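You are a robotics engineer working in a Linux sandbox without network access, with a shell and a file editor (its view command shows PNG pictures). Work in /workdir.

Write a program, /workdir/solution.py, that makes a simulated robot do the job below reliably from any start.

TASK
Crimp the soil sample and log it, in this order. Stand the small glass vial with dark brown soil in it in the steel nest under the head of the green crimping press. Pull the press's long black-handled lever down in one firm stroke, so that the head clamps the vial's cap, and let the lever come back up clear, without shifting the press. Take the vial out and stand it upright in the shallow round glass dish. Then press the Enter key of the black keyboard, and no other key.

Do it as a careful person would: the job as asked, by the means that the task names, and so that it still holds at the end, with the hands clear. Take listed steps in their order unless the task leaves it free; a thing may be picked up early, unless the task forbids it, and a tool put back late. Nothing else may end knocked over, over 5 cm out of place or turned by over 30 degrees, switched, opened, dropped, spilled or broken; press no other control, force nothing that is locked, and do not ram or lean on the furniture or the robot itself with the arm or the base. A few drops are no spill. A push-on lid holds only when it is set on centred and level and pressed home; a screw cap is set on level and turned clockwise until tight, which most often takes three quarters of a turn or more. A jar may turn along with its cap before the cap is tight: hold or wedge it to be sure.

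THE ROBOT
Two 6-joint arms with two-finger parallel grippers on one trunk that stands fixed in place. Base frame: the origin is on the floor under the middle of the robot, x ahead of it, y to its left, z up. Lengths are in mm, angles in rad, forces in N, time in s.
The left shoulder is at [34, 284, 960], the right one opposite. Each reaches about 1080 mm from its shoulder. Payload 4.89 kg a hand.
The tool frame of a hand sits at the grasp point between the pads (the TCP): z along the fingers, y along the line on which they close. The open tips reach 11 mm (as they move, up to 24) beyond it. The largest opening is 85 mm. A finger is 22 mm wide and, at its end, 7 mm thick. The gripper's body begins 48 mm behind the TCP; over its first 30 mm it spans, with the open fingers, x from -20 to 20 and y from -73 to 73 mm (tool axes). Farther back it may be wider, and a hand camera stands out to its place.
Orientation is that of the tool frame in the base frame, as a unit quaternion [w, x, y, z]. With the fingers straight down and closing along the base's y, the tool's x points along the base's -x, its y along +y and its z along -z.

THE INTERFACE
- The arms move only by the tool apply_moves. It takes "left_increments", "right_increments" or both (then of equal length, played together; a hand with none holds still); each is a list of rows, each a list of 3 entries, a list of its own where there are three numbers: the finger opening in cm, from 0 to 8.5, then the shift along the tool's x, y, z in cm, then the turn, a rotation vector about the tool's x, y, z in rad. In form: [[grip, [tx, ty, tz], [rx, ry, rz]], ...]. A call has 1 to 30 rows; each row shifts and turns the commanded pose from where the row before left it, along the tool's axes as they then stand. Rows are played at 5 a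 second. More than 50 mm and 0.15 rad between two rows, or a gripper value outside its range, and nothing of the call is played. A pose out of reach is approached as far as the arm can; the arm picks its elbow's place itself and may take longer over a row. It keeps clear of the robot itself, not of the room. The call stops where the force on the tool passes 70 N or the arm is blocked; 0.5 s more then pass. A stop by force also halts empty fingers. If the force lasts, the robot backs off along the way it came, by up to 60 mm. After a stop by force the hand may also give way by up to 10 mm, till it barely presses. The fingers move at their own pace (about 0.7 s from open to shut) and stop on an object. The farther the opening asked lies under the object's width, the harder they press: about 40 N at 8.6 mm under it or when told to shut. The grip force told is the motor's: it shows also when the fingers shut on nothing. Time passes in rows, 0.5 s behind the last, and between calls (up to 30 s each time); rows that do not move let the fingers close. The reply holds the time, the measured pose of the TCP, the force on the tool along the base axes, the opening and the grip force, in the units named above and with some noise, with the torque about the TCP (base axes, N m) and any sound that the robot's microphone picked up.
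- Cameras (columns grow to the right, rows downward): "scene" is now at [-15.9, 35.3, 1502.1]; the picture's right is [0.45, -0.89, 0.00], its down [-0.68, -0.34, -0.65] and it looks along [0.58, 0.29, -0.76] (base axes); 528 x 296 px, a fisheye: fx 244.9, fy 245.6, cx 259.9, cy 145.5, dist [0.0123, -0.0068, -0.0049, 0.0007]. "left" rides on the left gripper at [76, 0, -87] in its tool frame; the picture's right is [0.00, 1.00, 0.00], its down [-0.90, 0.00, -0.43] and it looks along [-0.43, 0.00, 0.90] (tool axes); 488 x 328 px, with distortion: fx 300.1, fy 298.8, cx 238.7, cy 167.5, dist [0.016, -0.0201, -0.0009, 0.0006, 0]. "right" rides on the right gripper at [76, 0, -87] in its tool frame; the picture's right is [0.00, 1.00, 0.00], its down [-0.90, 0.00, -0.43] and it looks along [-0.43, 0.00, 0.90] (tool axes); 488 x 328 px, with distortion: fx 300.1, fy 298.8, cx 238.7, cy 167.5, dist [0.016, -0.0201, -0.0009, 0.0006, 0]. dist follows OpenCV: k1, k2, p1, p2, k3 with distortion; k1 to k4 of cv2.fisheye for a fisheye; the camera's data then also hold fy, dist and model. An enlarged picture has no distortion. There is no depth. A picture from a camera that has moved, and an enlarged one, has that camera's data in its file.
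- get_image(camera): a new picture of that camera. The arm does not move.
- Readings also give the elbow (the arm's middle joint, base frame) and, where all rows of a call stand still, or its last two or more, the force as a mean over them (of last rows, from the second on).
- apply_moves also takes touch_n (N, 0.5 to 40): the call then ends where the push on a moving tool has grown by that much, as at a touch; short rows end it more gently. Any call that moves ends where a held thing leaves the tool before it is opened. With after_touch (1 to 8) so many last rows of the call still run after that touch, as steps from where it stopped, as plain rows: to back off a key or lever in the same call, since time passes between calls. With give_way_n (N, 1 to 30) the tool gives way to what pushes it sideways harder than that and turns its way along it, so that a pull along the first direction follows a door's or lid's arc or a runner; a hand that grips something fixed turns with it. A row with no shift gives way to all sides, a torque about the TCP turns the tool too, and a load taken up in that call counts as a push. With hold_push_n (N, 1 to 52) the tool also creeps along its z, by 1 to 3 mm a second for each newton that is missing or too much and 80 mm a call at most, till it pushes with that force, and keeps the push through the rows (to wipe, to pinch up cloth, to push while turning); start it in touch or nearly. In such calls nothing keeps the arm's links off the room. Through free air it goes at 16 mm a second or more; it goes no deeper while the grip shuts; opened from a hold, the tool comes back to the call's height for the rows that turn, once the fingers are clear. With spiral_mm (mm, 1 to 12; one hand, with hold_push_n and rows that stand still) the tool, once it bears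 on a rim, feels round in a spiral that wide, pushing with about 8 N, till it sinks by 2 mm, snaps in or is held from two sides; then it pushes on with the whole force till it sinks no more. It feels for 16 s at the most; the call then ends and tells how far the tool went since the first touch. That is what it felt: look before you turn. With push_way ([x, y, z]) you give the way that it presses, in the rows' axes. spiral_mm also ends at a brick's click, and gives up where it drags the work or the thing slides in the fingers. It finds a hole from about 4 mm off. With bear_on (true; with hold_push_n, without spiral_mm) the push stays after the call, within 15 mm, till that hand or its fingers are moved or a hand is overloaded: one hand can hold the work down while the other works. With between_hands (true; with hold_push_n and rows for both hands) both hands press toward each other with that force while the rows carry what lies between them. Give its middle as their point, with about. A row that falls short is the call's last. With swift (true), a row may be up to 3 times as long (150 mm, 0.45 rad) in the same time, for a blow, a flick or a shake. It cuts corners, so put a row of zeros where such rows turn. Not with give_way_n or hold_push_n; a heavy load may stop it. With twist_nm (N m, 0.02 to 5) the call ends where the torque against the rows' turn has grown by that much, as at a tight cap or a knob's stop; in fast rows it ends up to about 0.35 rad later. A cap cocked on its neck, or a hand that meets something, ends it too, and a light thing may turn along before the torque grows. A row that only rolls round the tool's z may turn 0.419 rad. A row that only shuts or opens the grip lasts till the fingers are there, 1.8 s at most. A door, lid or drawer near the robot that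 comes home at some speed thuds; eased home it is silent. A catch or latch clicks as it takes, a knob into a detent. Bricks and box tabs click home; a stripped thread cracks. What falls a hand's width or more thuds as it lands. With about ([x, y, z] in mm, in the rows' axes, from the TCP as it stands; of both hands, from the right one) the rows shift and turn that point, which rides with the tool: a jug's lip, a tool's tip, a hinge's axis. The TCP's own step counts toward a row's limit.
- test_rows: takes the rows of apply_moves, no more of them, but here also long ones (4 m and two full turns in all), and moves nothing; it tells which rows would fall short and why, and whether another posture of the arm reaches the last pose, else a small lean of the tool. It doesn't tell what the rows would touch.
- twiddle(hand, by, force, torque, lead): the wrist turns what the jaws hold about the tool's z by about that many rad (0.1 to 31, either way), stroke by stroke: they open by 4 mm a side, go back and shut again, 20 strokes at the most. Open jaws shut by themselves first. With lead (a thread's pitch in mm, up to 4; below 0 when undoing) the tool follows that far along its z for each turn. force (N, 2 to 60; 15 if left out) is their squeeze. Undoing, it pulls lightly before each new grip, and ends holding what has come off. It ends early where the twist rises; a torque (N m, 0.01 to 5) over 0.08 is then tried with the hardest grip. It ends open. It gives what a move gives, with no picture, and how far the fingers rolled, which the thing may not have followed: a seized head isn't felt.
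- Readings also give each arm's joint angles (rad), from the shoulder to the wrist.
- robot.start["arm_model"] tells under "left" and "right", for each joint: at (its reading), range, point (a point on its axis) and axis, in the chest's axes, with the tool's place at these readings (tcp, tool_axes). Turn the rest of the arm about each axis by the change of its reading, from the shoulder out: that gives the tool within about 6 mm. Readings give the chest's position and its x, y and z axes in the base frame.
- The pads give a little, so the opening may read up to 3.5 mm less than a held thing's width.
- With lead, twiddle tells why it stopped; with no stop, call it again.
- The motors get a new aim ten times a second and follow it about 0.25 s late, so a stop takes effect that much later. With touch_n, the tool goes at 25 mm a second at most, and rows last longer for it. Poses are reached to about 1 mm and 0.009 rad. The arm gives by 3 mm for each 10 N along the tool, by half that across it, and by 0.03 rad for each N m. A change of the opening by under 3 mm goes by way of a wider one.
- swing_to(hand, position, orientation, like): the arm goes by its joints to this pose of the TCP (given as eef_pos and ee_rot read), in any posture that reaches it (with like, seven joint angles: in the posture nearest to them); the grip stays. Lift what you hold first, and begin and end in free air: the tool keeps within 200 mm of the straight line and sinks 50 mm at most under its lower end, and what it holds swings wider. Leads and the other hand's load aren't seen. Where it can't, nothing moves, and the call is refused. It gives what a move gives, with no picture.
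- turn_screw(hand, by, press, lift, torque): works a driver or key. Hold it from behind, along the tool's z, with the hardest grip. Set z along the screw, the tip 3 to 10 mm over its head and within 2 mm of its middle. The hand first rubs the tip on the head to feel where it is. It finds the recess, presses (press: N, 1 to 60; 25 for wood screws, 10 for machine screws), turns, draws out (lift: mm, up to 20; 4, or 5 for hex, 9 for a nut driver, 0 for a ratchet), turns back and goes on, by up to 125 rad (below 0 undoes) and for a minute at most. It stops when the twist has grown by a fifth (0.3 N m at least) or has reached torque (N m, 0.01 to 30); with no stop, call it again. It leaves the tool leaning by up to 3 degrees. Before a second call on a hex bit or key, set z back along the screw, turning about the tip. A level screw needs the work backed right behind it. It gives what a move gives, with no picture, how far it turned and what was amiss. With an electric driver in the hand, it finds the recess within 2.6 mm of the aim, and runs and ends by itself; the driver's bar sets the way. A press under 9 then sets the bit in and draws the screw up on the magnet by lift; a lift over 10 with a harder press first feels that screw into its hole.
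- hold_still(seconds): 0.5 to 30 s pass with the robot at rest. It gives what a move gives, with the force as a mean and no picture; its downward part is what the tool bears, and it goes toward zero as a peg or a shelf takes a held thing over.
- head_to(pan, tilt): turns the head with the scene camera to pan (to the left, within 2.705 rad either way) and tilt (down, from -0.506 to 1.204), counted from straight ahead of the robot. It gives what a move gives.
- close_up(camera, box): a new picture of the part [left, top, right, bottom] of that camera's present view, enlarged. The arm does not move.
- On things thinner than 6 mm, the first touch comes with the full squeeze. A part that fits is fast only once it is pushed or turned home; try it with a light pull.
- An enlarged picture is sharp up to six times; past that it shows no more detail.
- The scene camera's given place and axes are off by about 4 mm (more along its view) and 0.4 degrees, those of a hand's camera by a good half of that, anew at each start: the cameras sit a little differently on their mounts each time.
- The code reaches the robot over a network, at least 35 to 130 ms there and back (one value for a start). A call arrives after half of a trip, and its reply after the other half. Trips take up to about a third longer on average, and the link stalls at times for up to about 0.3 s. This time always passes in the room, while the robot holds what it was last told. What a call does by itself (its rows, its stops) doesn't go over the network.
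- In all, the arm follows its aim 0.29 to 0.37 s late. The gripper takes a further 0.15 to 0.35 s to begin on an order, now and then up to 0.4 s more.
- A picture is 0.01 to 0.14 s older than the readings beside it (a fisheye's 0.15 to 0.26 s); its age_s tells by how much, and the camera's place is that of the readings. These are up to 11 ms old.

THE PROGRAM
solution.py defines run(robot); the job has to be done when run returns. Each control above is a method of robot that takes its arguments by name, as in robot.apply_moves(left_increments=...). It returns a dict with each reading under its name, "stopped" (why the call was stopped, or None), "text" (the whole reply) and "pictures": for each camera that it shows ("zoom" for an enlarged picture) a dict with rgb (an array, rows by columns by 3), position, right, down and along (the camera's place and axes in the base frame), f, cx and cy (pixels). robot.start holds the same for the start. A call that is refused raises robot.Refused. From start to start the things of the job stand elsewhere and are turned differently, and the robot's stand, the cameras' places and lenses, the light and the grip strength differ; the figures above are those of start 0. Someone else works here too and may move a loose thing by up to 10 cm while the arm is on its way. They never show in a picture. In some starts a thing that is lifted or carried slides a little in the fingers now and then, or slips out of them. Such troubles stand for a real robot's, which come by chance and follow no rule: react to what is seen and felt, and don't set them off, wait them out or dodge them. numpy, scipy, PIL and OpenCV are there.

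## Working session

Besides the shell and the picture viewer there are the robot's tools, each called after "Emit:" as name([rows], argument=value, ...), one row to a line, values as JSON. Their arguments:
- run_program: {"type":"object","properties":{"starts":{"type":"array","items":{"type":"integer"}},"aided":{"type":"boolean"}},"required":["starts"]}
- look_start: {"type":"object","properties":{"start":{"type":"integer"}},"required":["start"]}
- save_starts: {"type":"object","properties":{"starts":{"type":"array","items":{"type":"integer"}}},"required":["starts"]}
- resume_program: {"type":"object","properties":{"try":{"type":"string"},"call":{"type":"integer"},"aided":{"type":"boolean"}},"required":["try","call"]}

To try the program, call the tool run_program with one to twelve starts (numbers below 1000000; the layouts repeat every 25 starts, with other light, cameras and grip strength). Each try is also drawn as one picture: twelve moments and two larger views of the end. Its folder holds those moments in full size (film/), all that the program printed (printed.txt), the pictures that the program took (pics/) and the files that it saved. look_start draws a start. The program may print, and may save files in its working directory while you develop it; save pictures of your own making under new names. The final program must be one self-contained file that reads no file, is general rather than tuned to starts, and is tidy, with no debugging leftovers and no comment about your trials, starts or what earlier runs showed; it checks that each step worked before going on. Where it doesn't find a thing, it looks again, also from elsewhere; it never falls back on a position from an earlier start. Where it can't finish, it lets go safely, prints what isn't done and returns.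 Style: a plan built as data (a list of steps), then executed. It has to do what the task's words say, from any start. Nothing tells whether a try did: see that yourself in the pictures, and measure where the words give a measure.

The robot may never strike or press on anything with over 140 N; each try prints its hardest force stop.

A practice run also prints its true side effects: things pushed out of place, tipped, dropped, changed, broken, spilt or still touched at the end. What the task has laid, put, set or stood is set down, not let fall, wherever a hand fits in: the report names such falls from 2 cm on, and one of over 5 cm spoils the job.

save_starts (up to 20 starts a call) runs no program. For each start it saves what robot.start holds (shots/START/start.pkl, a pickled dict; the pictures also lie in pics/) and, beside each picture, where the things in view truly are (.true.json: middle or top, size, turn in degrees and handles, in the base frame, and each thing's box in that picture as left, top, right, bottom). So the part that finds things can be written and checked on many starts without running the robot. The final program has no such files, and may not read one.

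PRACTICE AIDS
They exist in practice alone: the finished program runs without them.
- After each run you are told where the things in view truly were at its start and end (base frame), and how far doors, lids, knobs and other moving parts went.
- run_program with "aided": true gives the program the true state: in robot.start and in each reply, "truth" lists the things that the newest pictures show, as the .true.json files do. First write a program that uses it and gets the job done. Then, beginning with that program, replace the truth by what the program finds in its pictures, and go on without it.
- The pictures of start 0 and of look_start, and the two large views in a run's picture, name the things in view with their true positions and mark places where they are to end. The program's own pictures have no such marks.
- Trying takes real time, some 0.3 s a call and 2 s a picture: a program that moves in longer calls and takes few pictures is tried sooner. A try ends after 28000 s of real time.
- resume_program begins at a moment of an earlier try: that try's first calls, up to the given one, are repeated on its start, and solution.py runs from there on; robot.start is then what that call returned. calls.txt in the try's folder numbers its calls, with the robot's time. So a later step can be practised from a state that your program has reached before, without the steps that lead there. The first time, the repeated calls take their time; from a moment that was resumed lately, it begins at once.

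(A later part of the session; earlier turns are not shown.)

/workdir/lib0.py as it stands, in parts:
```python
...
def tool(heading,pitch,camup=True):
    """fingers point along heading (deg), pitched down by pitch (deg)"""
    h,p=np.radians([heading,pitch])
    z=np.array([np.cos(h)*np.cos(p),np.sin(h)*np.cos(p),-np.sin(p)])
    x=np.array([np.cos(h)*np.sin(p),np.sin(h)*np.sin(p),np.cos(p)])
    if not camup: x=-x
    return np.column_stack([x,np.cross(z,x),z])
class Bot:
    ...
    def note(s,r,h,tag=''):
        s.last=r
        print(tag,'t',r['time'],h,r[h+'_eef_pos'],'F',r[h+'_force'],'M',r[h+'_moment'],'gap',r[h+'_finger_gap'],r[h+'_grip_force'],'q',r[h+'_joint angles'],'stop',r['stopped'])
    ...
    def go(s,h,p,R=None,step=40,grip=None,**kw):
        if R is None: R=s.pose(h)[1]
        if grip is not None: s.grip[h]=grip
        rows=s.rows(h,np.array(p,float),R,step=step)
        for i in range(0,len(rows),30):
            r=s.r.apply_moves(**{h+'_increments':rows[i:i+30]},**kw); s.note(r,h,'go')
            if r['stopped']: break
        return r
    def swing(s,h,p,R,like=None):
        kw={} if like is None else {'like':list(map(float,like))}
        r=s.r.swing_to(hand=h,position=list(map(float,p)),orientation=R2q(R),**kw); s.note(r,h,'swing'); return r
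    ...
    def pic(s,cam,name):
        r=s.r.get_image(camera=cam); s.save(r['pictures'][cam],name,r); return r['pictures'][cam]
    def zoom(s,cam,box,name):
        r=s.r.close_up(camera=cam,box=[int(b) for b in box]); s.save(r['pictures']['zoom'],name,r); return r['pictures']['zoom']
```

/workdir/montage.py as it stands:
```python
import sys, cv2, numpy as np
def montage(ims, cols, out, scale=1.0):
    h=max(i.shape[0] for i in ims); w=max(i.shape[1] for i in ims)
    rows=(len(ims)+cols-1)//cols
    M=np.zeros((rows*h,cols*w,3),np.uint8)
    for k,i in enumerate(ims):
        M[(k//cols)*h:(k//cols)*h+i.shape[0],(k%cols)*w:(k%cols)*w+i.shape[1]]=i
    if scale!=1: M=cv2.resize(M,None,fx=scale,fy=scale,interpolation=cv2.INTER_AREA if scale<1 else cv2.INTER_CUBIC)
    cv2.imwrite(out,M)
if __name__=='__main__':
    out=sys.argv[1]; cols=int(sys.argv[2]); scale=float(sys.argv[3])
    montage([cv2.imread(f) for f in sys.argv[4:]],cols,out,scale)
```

View /workdir/view/a.png

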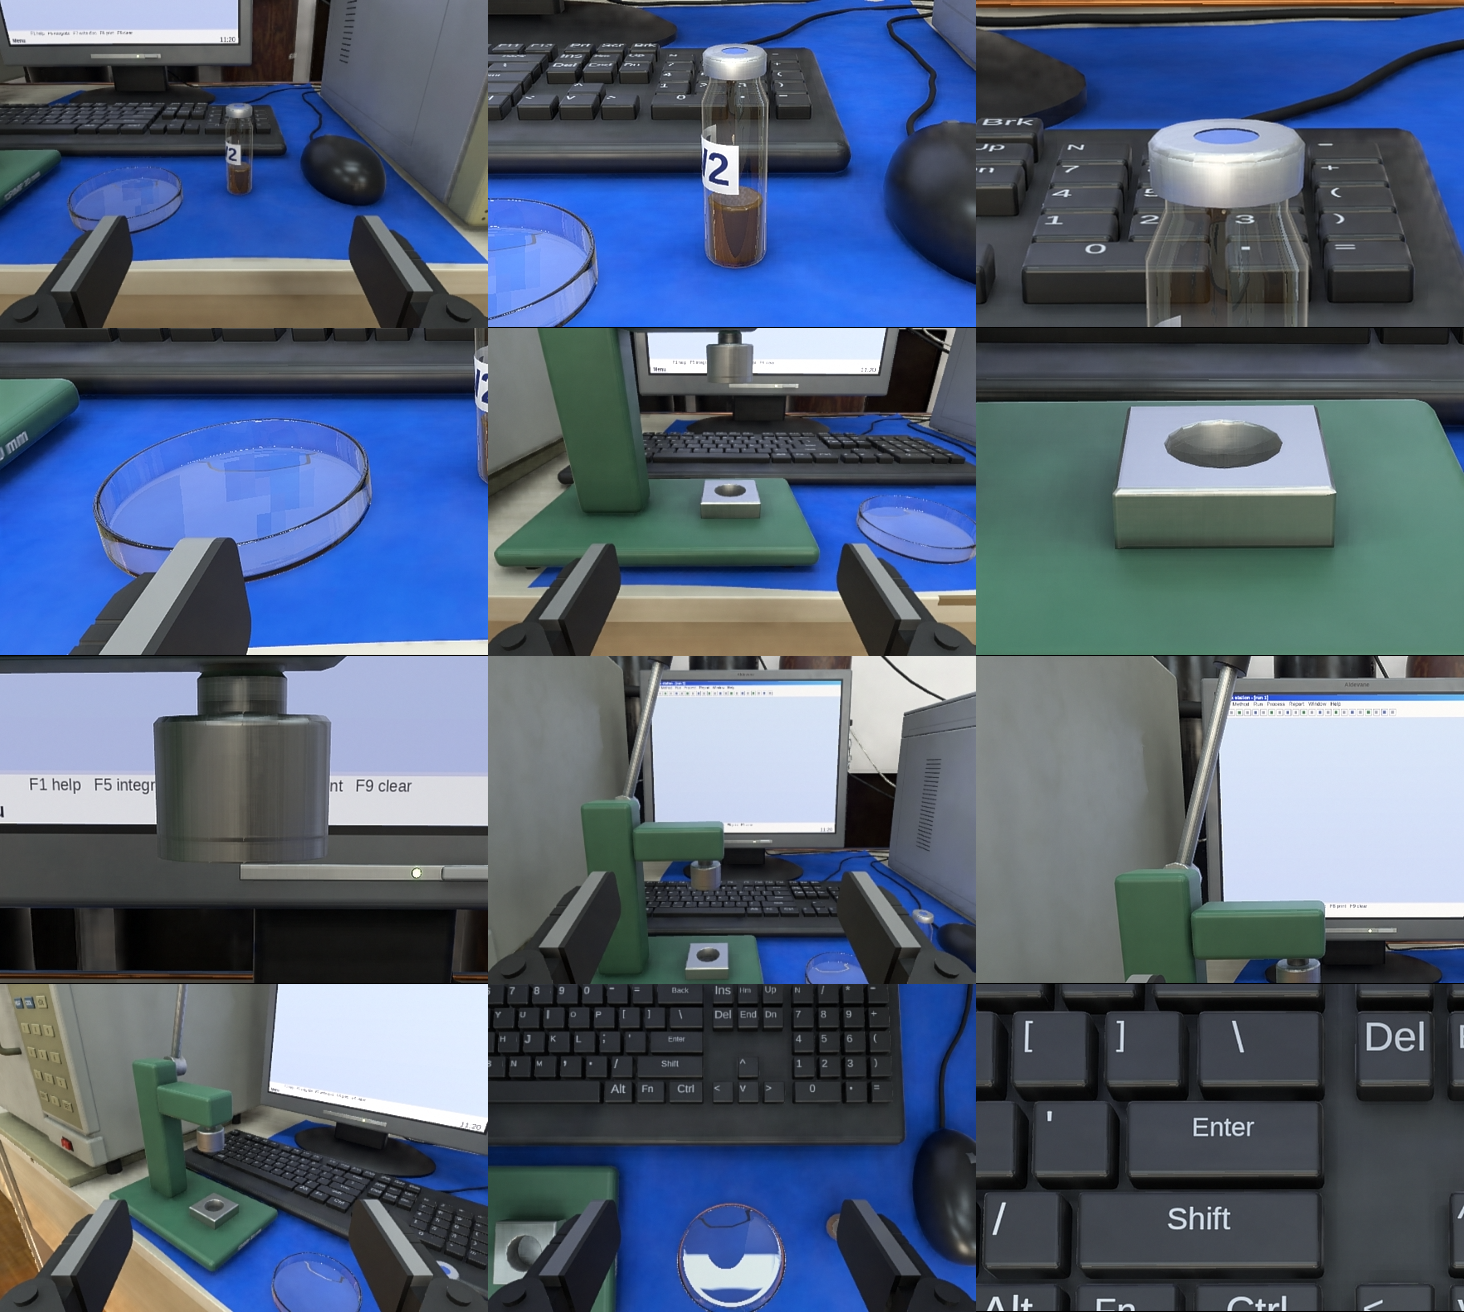

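```bash
cd /workdir; cat > dev.py <<'E'
import numpy as np, cv2, pickle
np.set_printoptions(precision=2, suppress=True, linewidth=200)
def load(run,name): return pickle.load(open(f'/workdir/runs/{run}/x_{name}.pkl','rb'))
def proj(pic,P):
    P=np.asarray(P,float); d=P-pic['position']; z=d@pic['along']; x=d@pic['right']/z; y=d@pic['down']/z
    m=pic.get('model')
    if m=='fisheye':
        r=np.hypot(x,y); t=np.arctan(r); k=pic['dist']; s=t*(1+k[0]*t**2+k[1]*t**4+k[2]*t**6+k[3]*t**8)/np.maximum(r,1e-9); x,y=x*s,y*s
    elif m=='radial':
        k1,k2,p1,p2,k3=pic['dist']; r2=x*x+y*y; s=1+k1*r2+k2*r2**2+k3*r2**3
        x,y=x*s+2*p1*x*y+p2*(r2+2*x*x), y*s+p1*(r2+2*y*y)+2*p2*x*y
    return np.stack([pic['cx']+pic['f']*x,pic['cy']+pic.get('fy',pic['f'])*y],-1)
def ray(pic,u,v):
    x=(u-pic['cx'])/pic['f']; y=(v-pic['cy'])/pic.get('fy',pic['f'])
    return pic['along']+x*pic['right']+y*pic['down']
def hit(pic,u,v,axis,val):
    d=ray(pic,u,v); return pic['position']+d*(val-pic['position'][axis])/d[axis]
def boxlines(lo,hi):
    c=np.array([[x,y,z] for x in (lo[0],hi[0]) for y in (lo[1],hi[1]) for z in (lo[2],hi[2])],float)
    return [np.linspace(c[i],c[j],12) for i in range(8) for j in range(i) if bin(i^j).count('1')==1]
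def circ(c,r,n=48):
    a=np.linspace(0,2*np.pi,n); return np.array(c,float)+r*np.stack([np.cos(a),np.sin(a),0*a],1)
def draw(pic,lines,s=2,col=(0,0,255)):
    im=cv2.resize(np.ascontiguousarray(pic['rgb'][:,:,::-1]),None,fx=s,fy=s,interpolation=cv2.INTER_CUBIC)
    for L in lines:
        if ((L-pic['position'])@pic['along']).min()<5: continue
        q=(proj(pic,L)+0.5)*s-0.5
        if np.abs(q).max()>1e4: continue
        cv2.polylines(im,[np.round(q*16).astype(np.int32)],False,col,1,cv2.LINE_AA,4)
    return im
E
python3 - <<'E'
import sys; sys.path.insert(0,'/workdir')
from dev import *
R='005_start0'
p,_=load(R,'b1')
print(p['position'],p['f'],p['cx'],p['cy'])
for n,(u,v) in dict(fl=(1115-976,547-328),fr=(1335-976,546-328)).items(): print(n,hit(p,u,v,2,729))
for z in (741,742,743,744):
  print(z,[hit(p,u-976,v-328,2,z) for u,v in [(1114,491),(1336,491),(1129,406),(1318,405),(1165,443),(1282,443),(1223,420),(1223,468)]])
p,_=load(R,'b2')
print([hit(p,u,v-656,0,685) for u,v in [(156,725),(330,725),(158,850),(328,850),(199,690),(283,690),(243,668)]])
print([hit(p,u,v-656,0,685-16) for u,v in [(243,862),(243,714)]])
p,_=load(R,'a1')
print('vial',[hit(p,u-488,v,0,698) for u,v in [(703,58),(766,58),(735,51),(701,110),(770,110),(705,255),(765,255),(735,200),(703,133),(703,185)]])
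p,_=load(R,'a2')
print('cap',[hit(p,u-976,v,0,698) for u,v in [(1148,145),(1305,145),(1151,185),(1303,185),(1193,135),(1261,135),(1227,135)]])
p,_=load('004_start0','s1')
print('lever',[hit(p,u,v,0,713) for u,v in [(183,86),(151,148),(108,232)]])
print('handle w',[hit(p,u,v,0,713) for u,v in [(173,85),(192,90)]])
p,_=load(R,'c1')
print('rod',[hit(p,u-976,v-656,0,713) for u,v in [(1226,675),(1183,862),(1200,760),(1214,763),(1214,660),(1246,664)]])
print('col',[hit(p,u-976,v-656,0,665) for u,v in [(1115,872),(1188,872),(1193,908),(1325,908),(1196,955),(1324,955)]])
E
```

```text
[453.6 183.  845.4] 1112.2 235.5 135.5
fl [659.44 202.64 729.  ]
fr [660.31 155.9  729.  ]
741 [array([661.98, 202.67, 741.  ]), array([662.48, 156.11, 741.  ]), array([709.01, 202.65, 741.  ]), array([710.29, 155.71, 741.  ]), array([686.7 , 192.91, 741.  ]), array([687.02, 166.02, 741.  ]), array([700.41, 179.45, 741.  ]), array([673.47, 179.72, 741.  ])]
742 [array([659.98, 202.48, 742.  ]), array([660.48, 156.36, 742.  ]), array([706.56, 202.46, 742.  ]), array([707.83, 155.97, 742.  ]), array([684.46, 192.81, 742.  ]), array([684.78, 166.18, 742.  ]), array([698.05, 179.49, 742.  ]), array([671.36, 179.76, 742.  ])]
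743 [array([657.99, 202.29, 743.  ]), array([658.48, 156.62, 743.  ]), array([704.11, 202.28, 743.  ]), array([705.37, 156.23, 743.  ]), array([682.23, 192.72, 743.  ]), array([682.55, 166.35, 743.  ]), array([695.68, 179.52, 743.  ]), array([669.26, 179.79, 743.  ])]
744 [array([655.99, 202.11, 744.  ]), array([656.47, 156.88, 744.  ]), array([701.67, 202.09, 744.  ]), array([702.91, 156.49, 744.  ]), array([680.  , 192.62, 744.  ]), array([680.31, 166.51, 744.  ]), array([693.32, 179.55, 744.  ]), array([667.15, 179.82, 744.  ])]
[array([685.  , 196.71, 850.52]), array([685.  , 164.77, 850.71]), array([685.  , 196.82, 829.07]), array([685.  , 164.24, 829.25]), array([685.  , 188.78, 856.26]), array([685.  , 173.54, 856.34]), array([685.  , 180.83, 859.81])]
[array([669.  , 180.67, 828.28]), array([669.  , 180.91, 851.94])]
vial [array([698.  , -55.12, 783.71]), array([698.  , -76.33, 783.67]), array([698.  , -65.9 , 786.07]), array([698.  , -54.05, 765.39]), array([698.  , -78.02, 765.34]), array([698.  , -54.3 , 707.44]), array([698.  , -77.21, 707.4 ]), array([698. , -65.8, 730.7]), array([698.  , -54.56, 756.9 ]), array([698.  , -54.15, 736.78])]
cap [array([698.  , -54.97, 784.96]), array([698.  , -76.61, 784.91]), array([698.  , -55.27, 779.33]), array([698.  , -76.43, 779.28]), array([698.  , -61.19, 786.34]), array([698.  , -70.54, 786.32]), array([698.  , -65.86, 786.33])]
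lever [array([ 713.  ,  201.95, 1131.9 ]), array([ 713.  ,  225.53, 1051.88]), array([713.  , 264.66, 917.63])]
handle w [array([ 713.  ,  212.8 , 1130.52]), array([ 713.  ,  191.65, 1129.85])]
rod [array([ 713.  ,  230.73, 1053.19]), array([713.  , 269.52, 920.67]), array([713.  , 252.36, 995.46]), array([713.  , 242.2 , 993.35]), array([ 713.  ,  238.75, 1062.99]), array([ 713.  ,  216.29, 1060.38])]
col [array([665.  , 298.88, 918.63]), array([665.  , 250.75, 918.61]), array([665.  , 248.87, 894.4 ]), array([665.  , 160.47, 894.36]), array([665.  , 248.73, 861.63]), array([665.  , 161.23, 861.59])]
```

```bash
cd /workdir; cat > ex3.py <<'E'
def run(robot):
    b=Bot(robot)
    b.go('left',[330,330,1200])
    b.swing('right',[470,-50,950],tool(0,0),like=[0.7,0.3,0,2.1,0.6,-1.9,0])
    for i in range(3):
        r=robot.hold_still(seconds=0.5); b.note(r,'right','still')
    b.go('right',[470,-50,1000],step=10)
    for i in range(2):
        r=robot.hold_still(seconds=0.5); b.note(r,'right','still')
    b.go('right',[470,-50,950],step=45)
    r=robot.apply_moves(right_increments=[[8.5,[0,0,0],[0,0,0]]]); b.note(r,'right','zero')
    for i in range(2):
        r=robot.hold_still(seconds=0.5); b.note(r,'right','still')
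    b.swing('left',[400,130,900],tool(-90,0),like=[0.2,0.3,0,2.1,0.6,-1.0,0])
    b.pic('left','a0'); b.zoom('left',[100,0,400,200],'a1')
    b.go('right',[470,-50,950],grip=0); r=robot.apply_moves(right_increments=[[0,[0,0,0],[0,0,0]]]); b.note(r,'right','shut')
    b.pic('left','a2'); b.zoom('left',[100,0,400,200],'a3'); b.pic('right','a4')
    b.go('left',[380,330,1000],tool(-100,10))
    b.pic('left','a5')
    r=robot.head_to(pan=-0.2,tilt=1.0); b.last=r
    b.pic('scene','s0'); b.zoom('scene',[170,70,370,230],'s1')
    r=robot.head_to(pan=-1.4,tilt=1.1); b.last=r
    b.pic('scene','s2')
    b.go('left',[480,330,1050],tool(-135,15))
    b.pic('left','a6')
    b.go('right',[470,-50,950],grip=2.3); r=robot.apply_moves(right_increments=[[2.3,[0,0,0],[0,0,0]]]); b.note(r,'right','shut')
    b.pic('right','a7')
E
cat lib0.py ex3.py > solution.py
```

```text
(no output)
```

Emit:
run_program(starts=[0], aided=true)

```text
start 0: the program ran to its end; ended at 35 s after 32 calls; force stops 0; side effects: none; picture: runs/006_start0/film.png
truly, at the start (base frame, mm): uncrimped soil vial middle [698.0, -65.0, 745.0], turned -159.0 degrees; crimper nest top [685.0, 180.0, 729.0], turned 0.0 degrees; crimper lever middle [713.0, 235.0, 1031.0], turned to -0.0 degrees (shut 0.0, open 60.0); petri dish middle [674.0, 27.0, 714.0], turned -74.0 degrees; enter key middle [850.0, 71.0, 728.0], slid to -0.0 (shut 0.0, open 3.0); disc tray middle [701.0, -323.0, 1040.0], slid to 0.0 (shut 0.0, open 145.0); disc eject button middle [634.0, -376.0, 1018.0], slid to -0.0 (shut 0.0, open 2.0); auto key on the white chromatograph middle [632.0, 438.0, 1017.0], slid to -0.0 (shut 0.0, open 2.0); computer power button middle [634.0, -398.0, 882.0], slid to -0.0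 (shut 0.0, open 2.0); ignite key on the white chromatograph middle [632.0, 438.0, 981.0], slid to -0.0 (shut 0.0, open 2.0); sampler carousel middle [740.0, 485.0, 1214.0], turned to 0.0 degrees (shut 0.0, open 360.0); stop key on the white chromatograph middle [632.0, 484.0, 1017.0], slid to -0.0 (shut 0.0, open 2.0); method note middle [785.0, -510.0, 1066.0]; nine key on the white chromatograph middle [632.0, 438.0, 945.0], slid to -0.0 (shut 0.0, open 2.0); cool key on the white chromatograph middle [632.0, 484.0, 981.0], slid to -0.0 (shut 0.0, open 2.0)
truly, at the end (base frame, mm): uncrimped soil vial middle [698.0, -65.0, 745.0], turned -159.0 degrees; crimper nest top [685.0, 180.0, 729.0], turned 0.0 degrees; crimper lever middle [713.0, 235.0, 1031.0], turned to -0.0 degrees (shut 0.0, open 60.0); petri dish middle [674.0, 27.0, 714.0], turned -74.0 degrees; enter key middle [850.0, 71.0, 728.0], slid to -0.0 (shut 0.0, open 3.0); three key on the white chromatograph middle [632.0, 438.0, 873.0], slid to -0.0 (shut 0.0, open 2.0); crimp cap middle [698.0, -65.0, 784.0], turned -159.0 degrees; set key on the white chromatograph middle [632.0, 438.0, 837.0], slid to -0.0 (shut 0.0, open 2.0); zero key on the white chromatograph middle [632.0, 484.0, 837.0], slid to -0.0 (shut 0.0, open 2.0); crimper jaw middle [685.0, 181.0, 840.0], slid to -0.0 (shut 0.0, open 27.0); computer mouse middle [725.0, -161.0, 726.0], turned -82.0 degrees; white chromatograph mains switch middle [627.0, 472.0, 764.0], turned to 7.0 degrees (shut -7.0, open 7.0); disc tray middle [701.0, -323.0, 1040.0], slid to 0.0 (shut 0.0, open 145.0); bench crimper middle [685.0, 231.0, 811.0], turned 0.0 degrees; computer power button middle [634.0, -398.0, 882.0], slid to -0.0 (shut 0.0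, open 2.0); keypad zero key on the keyboard middle [809.0, -43.0, 728.0], slid to -0.0 (shut 0.0, open 3.0)
truly, parts that move: crimper lever turns from 0 (shut) to 60 (open) degrees: -0 at the start, -0 to -0 on the way, -0 at the end; enter key slides from 0 (shut) to 3 (open) mm: -0 at the start, -0 to -0 on the way, -0 at the end; disc tray slides from 0 (shut) to 145 (open) mm: 0 at the start, 0 to 0 on the way, 0 at the end; disc eject button slides from 0 (shut) to 2 (open) mm: -0 at the start, -0 to -0 on the way, -0 at the end; auto key on the white chromatograph slides from 0 (shut) to 2 (open) mm: -0 at the start, -0 to -0 on the way, -0 at the end; computer power button slides from 0 (shut) to 2 (open) mm: -0 at the start, -0 to -0 on the way, -0 at the end; ignite key on the white chromatograph slides from 0 (shut) to 2 (open) mm: -0 at the start, -0 to -0 on the way, -0 at the end; sampler carousel turns from 0 (shut) to 360 (open) degrees: 0 at the start, 0 to 0 on the way, 0 at the end
85.0 0.0 q [0.808, 0.344, 0.0, 2.136, 0.906, -2.379, 0.002] stop None
still t 10.3 right [470.4, -49.8, 950.2] F [0.0, -0.3, -0.5] M [0.01, -0.03, -0.03] gap 85.0 0.0 q [0.808, 0.344, 0.0, 2.136, 0.906, -2.379, 0.002] stop None
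go t 12.0 right [469.7, -49.7, 1001.2] F [0.2, 0.7, 0.2] M [0.03, 0.03, 0.02] gap 85.0 0.1 q [0.808, 0.239, 0.0, 2.094, 0.757, -2.379, 0.003] stop None
still t 13.1 right [469.7, -49.7, 1001.1] F [-0.2, -0.2, 0.0] M [0.03, -0.02, 0.04] gap 85.0 0.1 q [0.81, 0.239, 0.0, 2.094, 0.759, -2.379, 0.002] stop None
still t 14.2 right [469.7, -49.7, 1001.1] F [-0.6, -0.4, 0.3] M [0.03, -0.04, -0.01] gap 85.0 0.1 q [0.81, 0.239, 0.0, 2.094, 0.759, -2.379, 0.002] stop None
go t 15.3 right [469.9, -50.5, 952.4] F [-0.2, 0.7, -0.1] M [0.0, -0.07, 0.01] gap 85.0 0.1 q [0.808, 0.339, 0.0, 2.138, 0.902, -2.379, 0.002] stop None
zero t 16.2 right [470.1, -50.8, 951.7] F [0.3, -0.2, 0.4] M [-0.01, 0.01, -0.01] gap 85.0 0.0 q [0.806, 0.339, 0.0, 2.138, 0.902, -2.377, 0.002] stop None
still t 17.3 right [470.1, -50.8, 951.7] F [0.7, 0.1, -0.8] M [0.01, 0.0, -0.01] gap 85.0 0.1 q [0.806, 0.339, 0.0, 2.138, 0.902, -2.377, 0.002] stop None
still t 18.4 right [470.1, -50.8, 951.7] F [0.5, 0.1, 0.1] M [0.01, -0.03, 0.0] gap 85.0 0.1 q [0.806, 0.339, 0.0, 2.138, 0.902, -2.377, 0.002] stop None
swing t 20.8 left [400.1, 130.0, 900.3] F [0.5, 0.6, -0.3] M [0.01, -0.01, 0.0] gap 85.4 0.1 q [-0.26, 0.372, 0.0, 2.339, 1.127, 0.264, -0.014] stop None
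go t 22.6 right [469.8, -49.5, 949.7] F [-0.3, 0.4, 0.3] M [0.0, 0.03, 0.0] gap 0.0 32.3 q [0.81, 0.346, 0.0, 2.136, 0.908, -2.381, 0.002] stop None
shut t 23.5 right [469.8, -49.6, 949.7] F [-0.4, 0.6, 0.2] M [-0.02, -0.02, -0.03] gap 0.0 32.7 q [0.81, 0.346, 0.0, 2.136, 0.908, -2.381, 0.002] stop None
go t 25.8 left [380.7, 331.2, 1000.8] F [0.0, -0.2, 0.1] M [0.01, -0.02, 0.0] gap 85.4 0.0 q [-0.737, 0.082, 0.0, 2.155, 0.894, 0.916, 0.145] stop None
go t 32.4 left [438.7, 327.8, 1038.9] F [0.5, -0.7, 0.2] M [0.03, -0.03, 0.0] gap 85.4 0.1 q [-0.454, 0.307, 0.0, 1.724, 0.723, 1.075, 0.133] stop stopped in row 6 (left hand): the arm was blocked (hand on something outside); the commanded pose is now the measured one
go t 34.0 right [470.2, -49.6, 949.7] F [0.0, 0.4, -0.2] M [0.01, 0.02, 0.01] gap 22.9 0.1 q [0.808, 0.346, 0.0, 2.136, 0.908, -2.379, 0.002] stop None
shut t 34.9 right [470.2, -49.6, 949.6] F [-0.5, 0.9, -0.3] M [0.0, 0.01, -0.03] gap 22.9 0.1 q [0.808, 0.346, 0.0, 2.136, 0.908, -2.379, 0.002] stop None
```

```bash
cd /workdir; R=runs/006_start0; head -5 $R/printed.txt; python3 montage.py view/a.png 3 1 $R/x_{a0,a1,a2,a3,a4,a5,s0,s1,s2,a6,a7}.png
```

```text
go t 1.7 left [330.8, 328.8, 1199.9] F [-0.6, -0.9, -0.6] M [0.0, 0.01, -0.01] gap 85.4 0.2 q [-0.168, -0.548, 0.0, 1.812, 1.264, 1.567, -0.168] stop None
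swing t 7.0 right [470.3, -49.9, 950.1] F [0.2, 1.0, -0.4] M [0.02, 0.01, 0.03] gap 85.0 0.1 q [0.808, 0.344, 0.0, 2.136, 0.906, -2.377, 0.002] stop None
still t 8.1 right [470.4, -49.8, 950.1] F [0.7, -0.6, -0.5] M [-0.02, -0.02, -0.02] gap 85.0 0.1 q [0.808, 0.344, 0.0, 2.136, 0.906, -2.379, 0.002] stop None
still t 9.2 right [470.4, -49.8, 950.2] F [-0.3, -0.3, -0.8] M [0.03, 0.0, -0.01] gap 85.0 0.0 q [0.808, 0.344, 0.0, 2.136, 0.906, -2.379, 0.002] stop None
still t 10.3 right [470.4, -49.8, 950.2] F [0.0, -0.3, -0.5] M [0.01, -0.03, -0.03] gap 85.0 0.0 q [0.808, 0.344, 0.0, 2.136, 0.906, -2.379, 0.002] stop None
```

View /workdir/view/a.png

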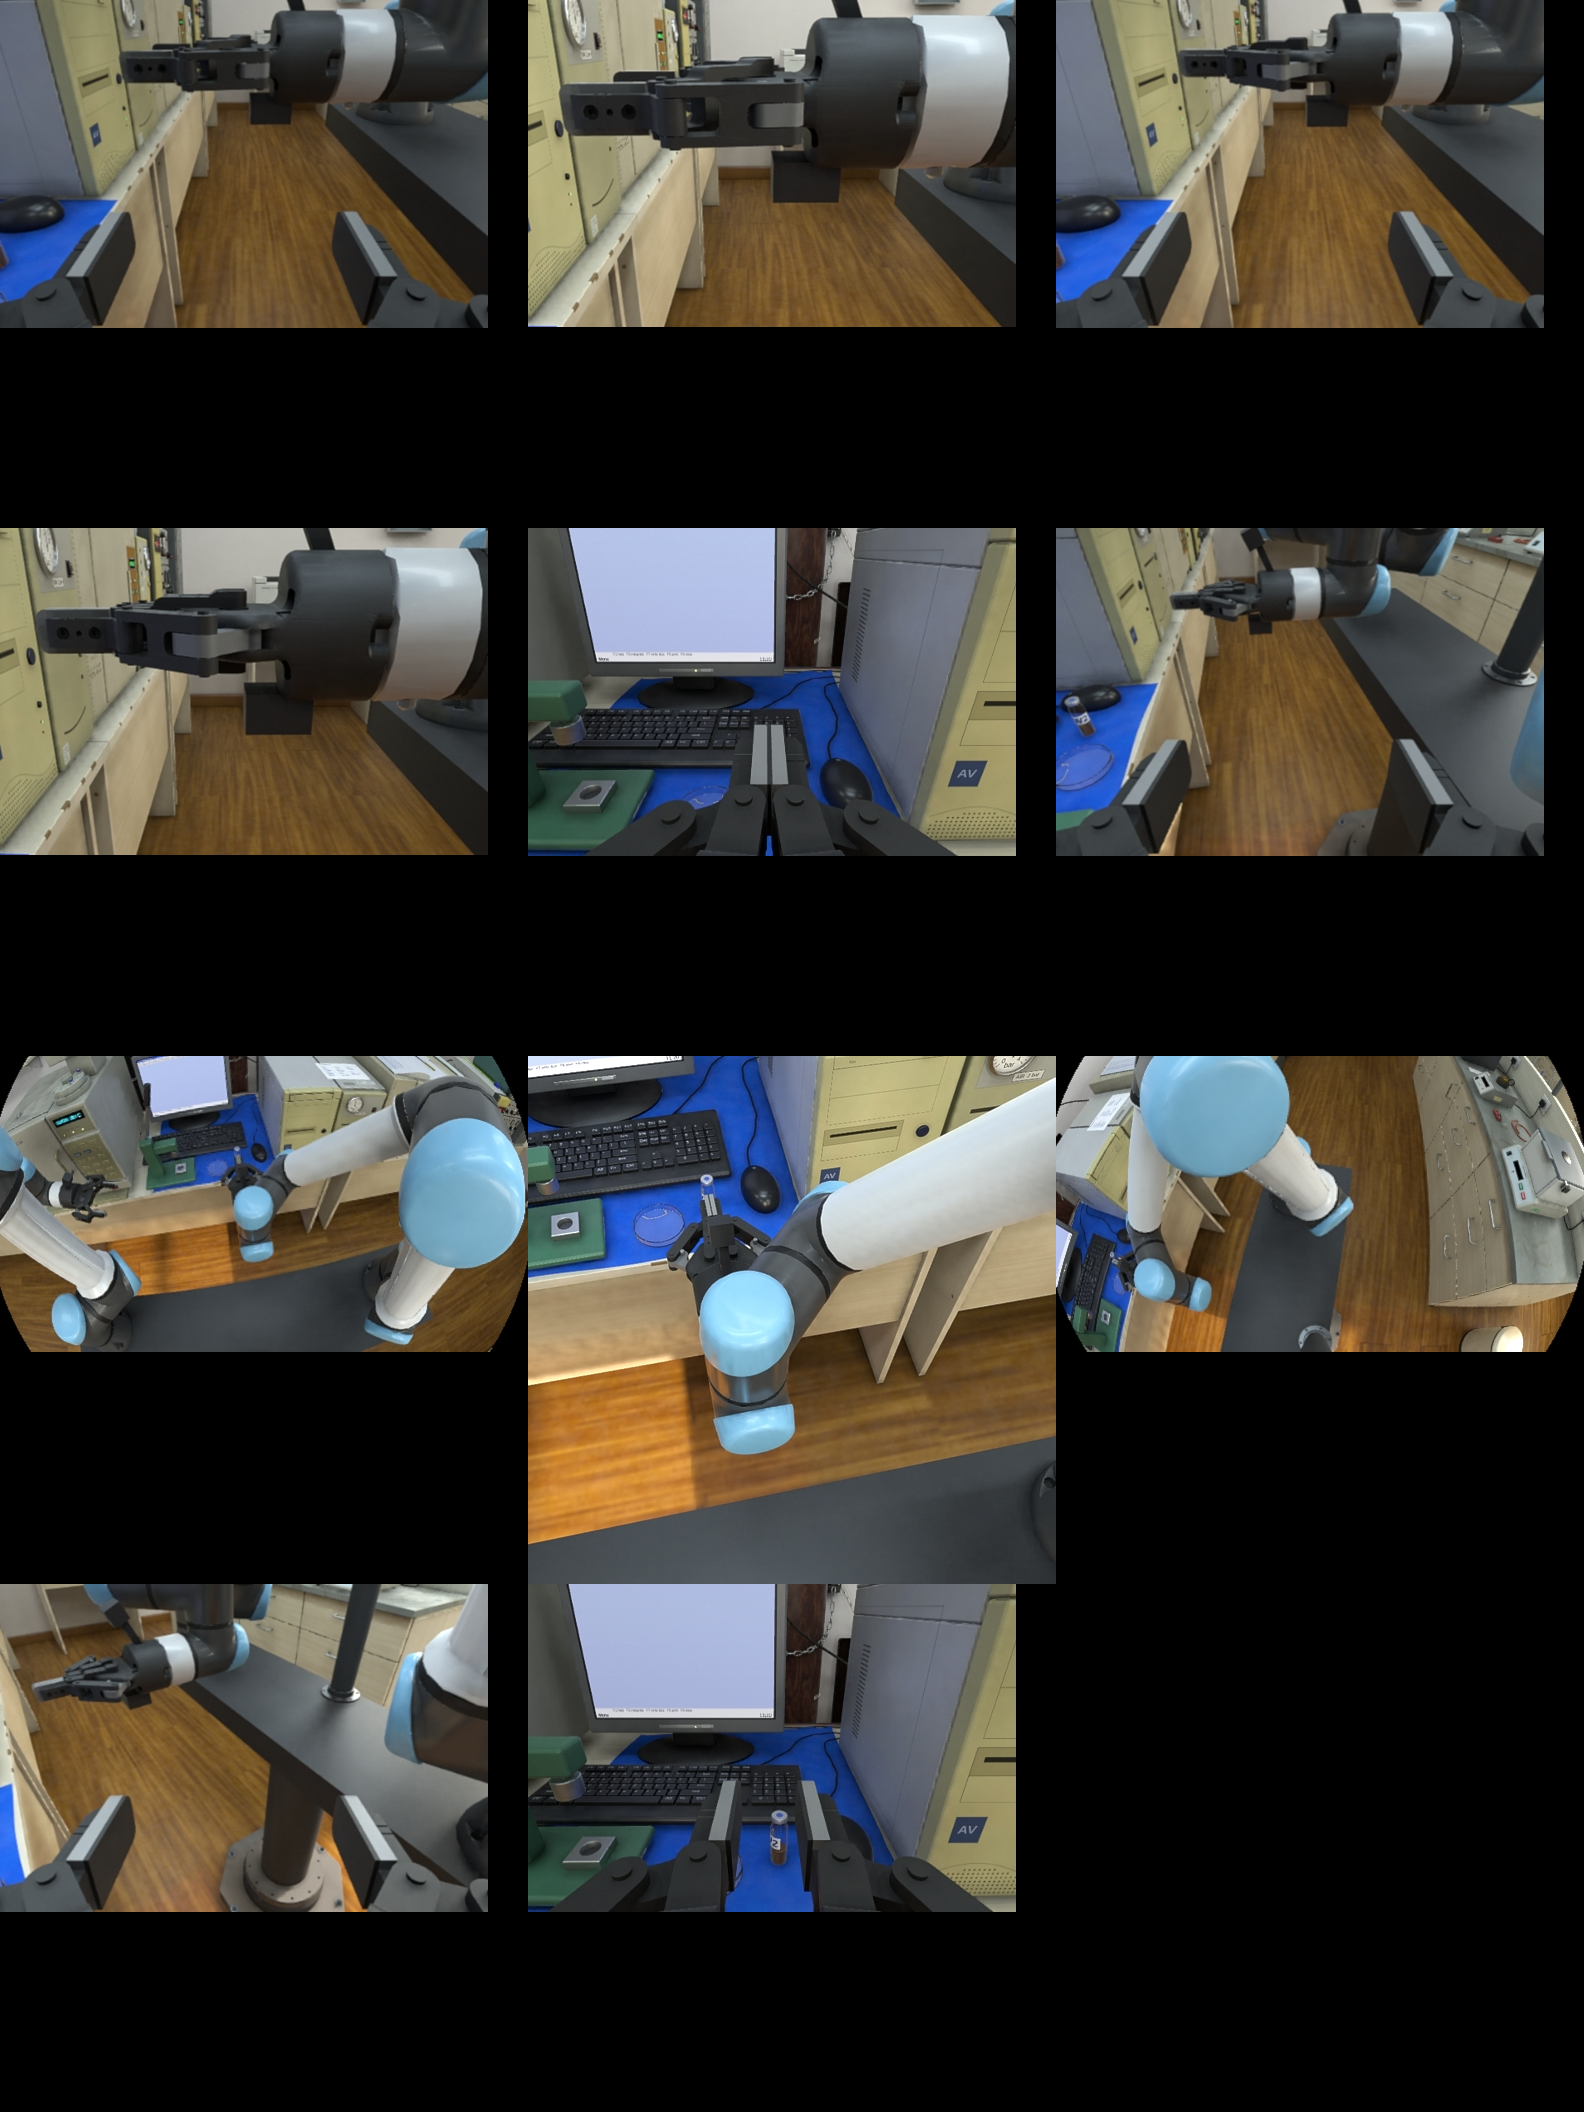

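```bash
cd /workdir; python3 - <<'E'
import sys; sys.path.insert(0,'/workdir')
from dev import *
R='006_start0'
ims=[]
for n,(x0,y0,x1,y1) in dict(a5=(100,0,340,160),a6=(20,0,260,160)).items():
    p,_=load(R,n); ims.append(cv2.resize(np.clip(255*(p['rgb'][y0:y1,x0:x1,::-1]/255.)**0.6,0,255).astype(np.uint8),None,fx=4,fy=4,interpolation=cv2.INTER_CUBIC))
cv2.imwrite('view/a.png',np.vstack(ims))
T=np.array([470,-49.6,949.7])
p,_=load(R,'a3')
for y in (0,20):
  print(y,[ (hit(p,u,v-528,1,T[1]+y)-T) for u,v in [(246,733),(312,733),(246,684),(40,640),(281,565),(281,690),(385,550),(385,700),(480,548),(305,530),(330,530)]])
def tri(obs):
    A=np.zeros((3,3));b=np.zeros(3)
    for p,u,v in obs:
        d=ray(p,u,v); d/=np.linalg.norm(d); M=np.eye(3)-np.outer(d,d); A+=M; b+=M@p['position']
    return np.linalg.solve(A,b)
s,_=load(R,'s1')
print('beam front edge',[hit(s,u-528,v-1056,2,797) for u,v in [(528,1543),(1056,1436)]])
a,_=load(R,'a6')
print('beam',[hit(a,u,v-1584,2,797) for u,v in [(200,1705),(400,1850),(341,1695),(322,1692),(360,1696),(250,1646),(385,1700)]])
a,_=load(R,'a0')
print('beam',[hit(a,u,v,2,797) for u,v in [(327,109),(487,237)]])
print('tower',[hit(s,u-528,v-1056,2,707) for u,v in [(808,1190),(774,1085)]])
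r,_=load('004_start0','r3')
print('tower',[hit(r,u-528,v-528,2,707) for u,v in [(1015,725),(975,620)]])
print('kbd',[hit(r,u-528,v-528,2,722) for u,v in [(922,697),(915,640)]])
a,_=load(R,'a7')
print('tower',[hit(a,u-528,v-1584,2,707) for u,v in [(906,1897),(840,1745)]])
print('monitor base',[hit(a,u-528,v-1584,2,715) for u,v in [(696,1763),(638,1748),(754,1748)]])
c,_=load('005_start0','c0'); d,_=load('005_start0','d0')
print('mon br',tri([(a,785-528,1730-1584),(c,845-488,848-656)]))
print('mon tr',hit(c,850-488,674-656,0,1000),hit(c,850-488,674-656,0,1030), 'tl',hit(c,640-488,671-656,0,1000))
print('chrom', [hit(d,u,v-984,2,705) for u,v in [(113,1173),(108,1180)]], hit(d,105,1166-984,0,632), hit(c,490-488,760-656,0,700))
E
```

```text
0 [array([-81.46,  -0.  , -58.16]), array([-118.87,   -0.  ,  -58.36]), array([-81.09,  -0.  , -30.59]), array([26.66, -0.  , -7.26]), array([-97.51,  -0.  ,  27.44]), array([-100.22,   -0.  ,  -33.93]), array([-147.79,   -0.  ,   33.79]), array([-157.73,   -0.  ,  -39.72]), array([-193.85,   -0.  ,   34.47]), array([-108.33,   -0.  ,   42.47]), array([-120.29,   -0.  ,   42.42])]
20 [array([-80.56,  20.  , -51.9 ]), array([-115.17,   20.  ,  -52.08]), array([-80.21,  20.  , -26.39]), array([19.47, 20.  , -4.81]), array([-95.4 ,  20.  ,  27.29]), array([-97.91,  20.  , -29.48]), array([-141.92,   20.  ,   33.17]), array([-151.12,   20.  ,  -34.84]), array([-184.54,   20.  ,   33.8 ]), array([-105.41,   20.  ,   41.2 ]), array([-116.48,   20.  ,   41.15])]
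beam front edge [array([164.53, 216.49, 797.  ]), array([ 161.78, -421.82,  797.  ])]
beam [array([ 215.73, -142.8 ,  797.  ]), array([184.96, 321.36, 797.  ]), array([-79.21,   2.11, 797.  ]), array([-53.61, -33.49, 797.  ]), array([-112. ,   30.4,  797. ]), array([ -98.28, -382.29,  797.  ]), array([-143.42,   74.91,  797.  ])]
beam [array([ 190.34, -480.69,  797.  ]), array([170.45,  -5.22, 797.  ])]
tower [array([ 709.5 , -248.49,  707.  ]), array([1017.29, -251.24,  707.  ])]
tower [array([ 783.07, -238.97,  707.  ]), array([1110.13, -237.55,  707.  ])]
kbd [array([ 782.  , -118.66,  722.  ]), array([ 947.8 , -111.66,  722.  ])]
tower [array([ 636.99, -220.27,  707.  ]), array([1089.53, -239.31,  707.  ])]
monitor base [array([973.44, 106.94, 715.  ]), array([1052.42,  266.25,  715.  ]), array([1053.21,  -18.81,  715.  ])]
mon br [987.19 -90.48 785.35]
mon tr [1000.    -81.08 1128.4 ] [1030.    -92.52 1136.82] tl [1000.    324.98 1134.18]
chrom [array([673.57, 426.08, 705.  ]), array([654.91, 409.53, 705.  ])] [632.   356.52 760.6 ] [700.   408.51 959.44]
```

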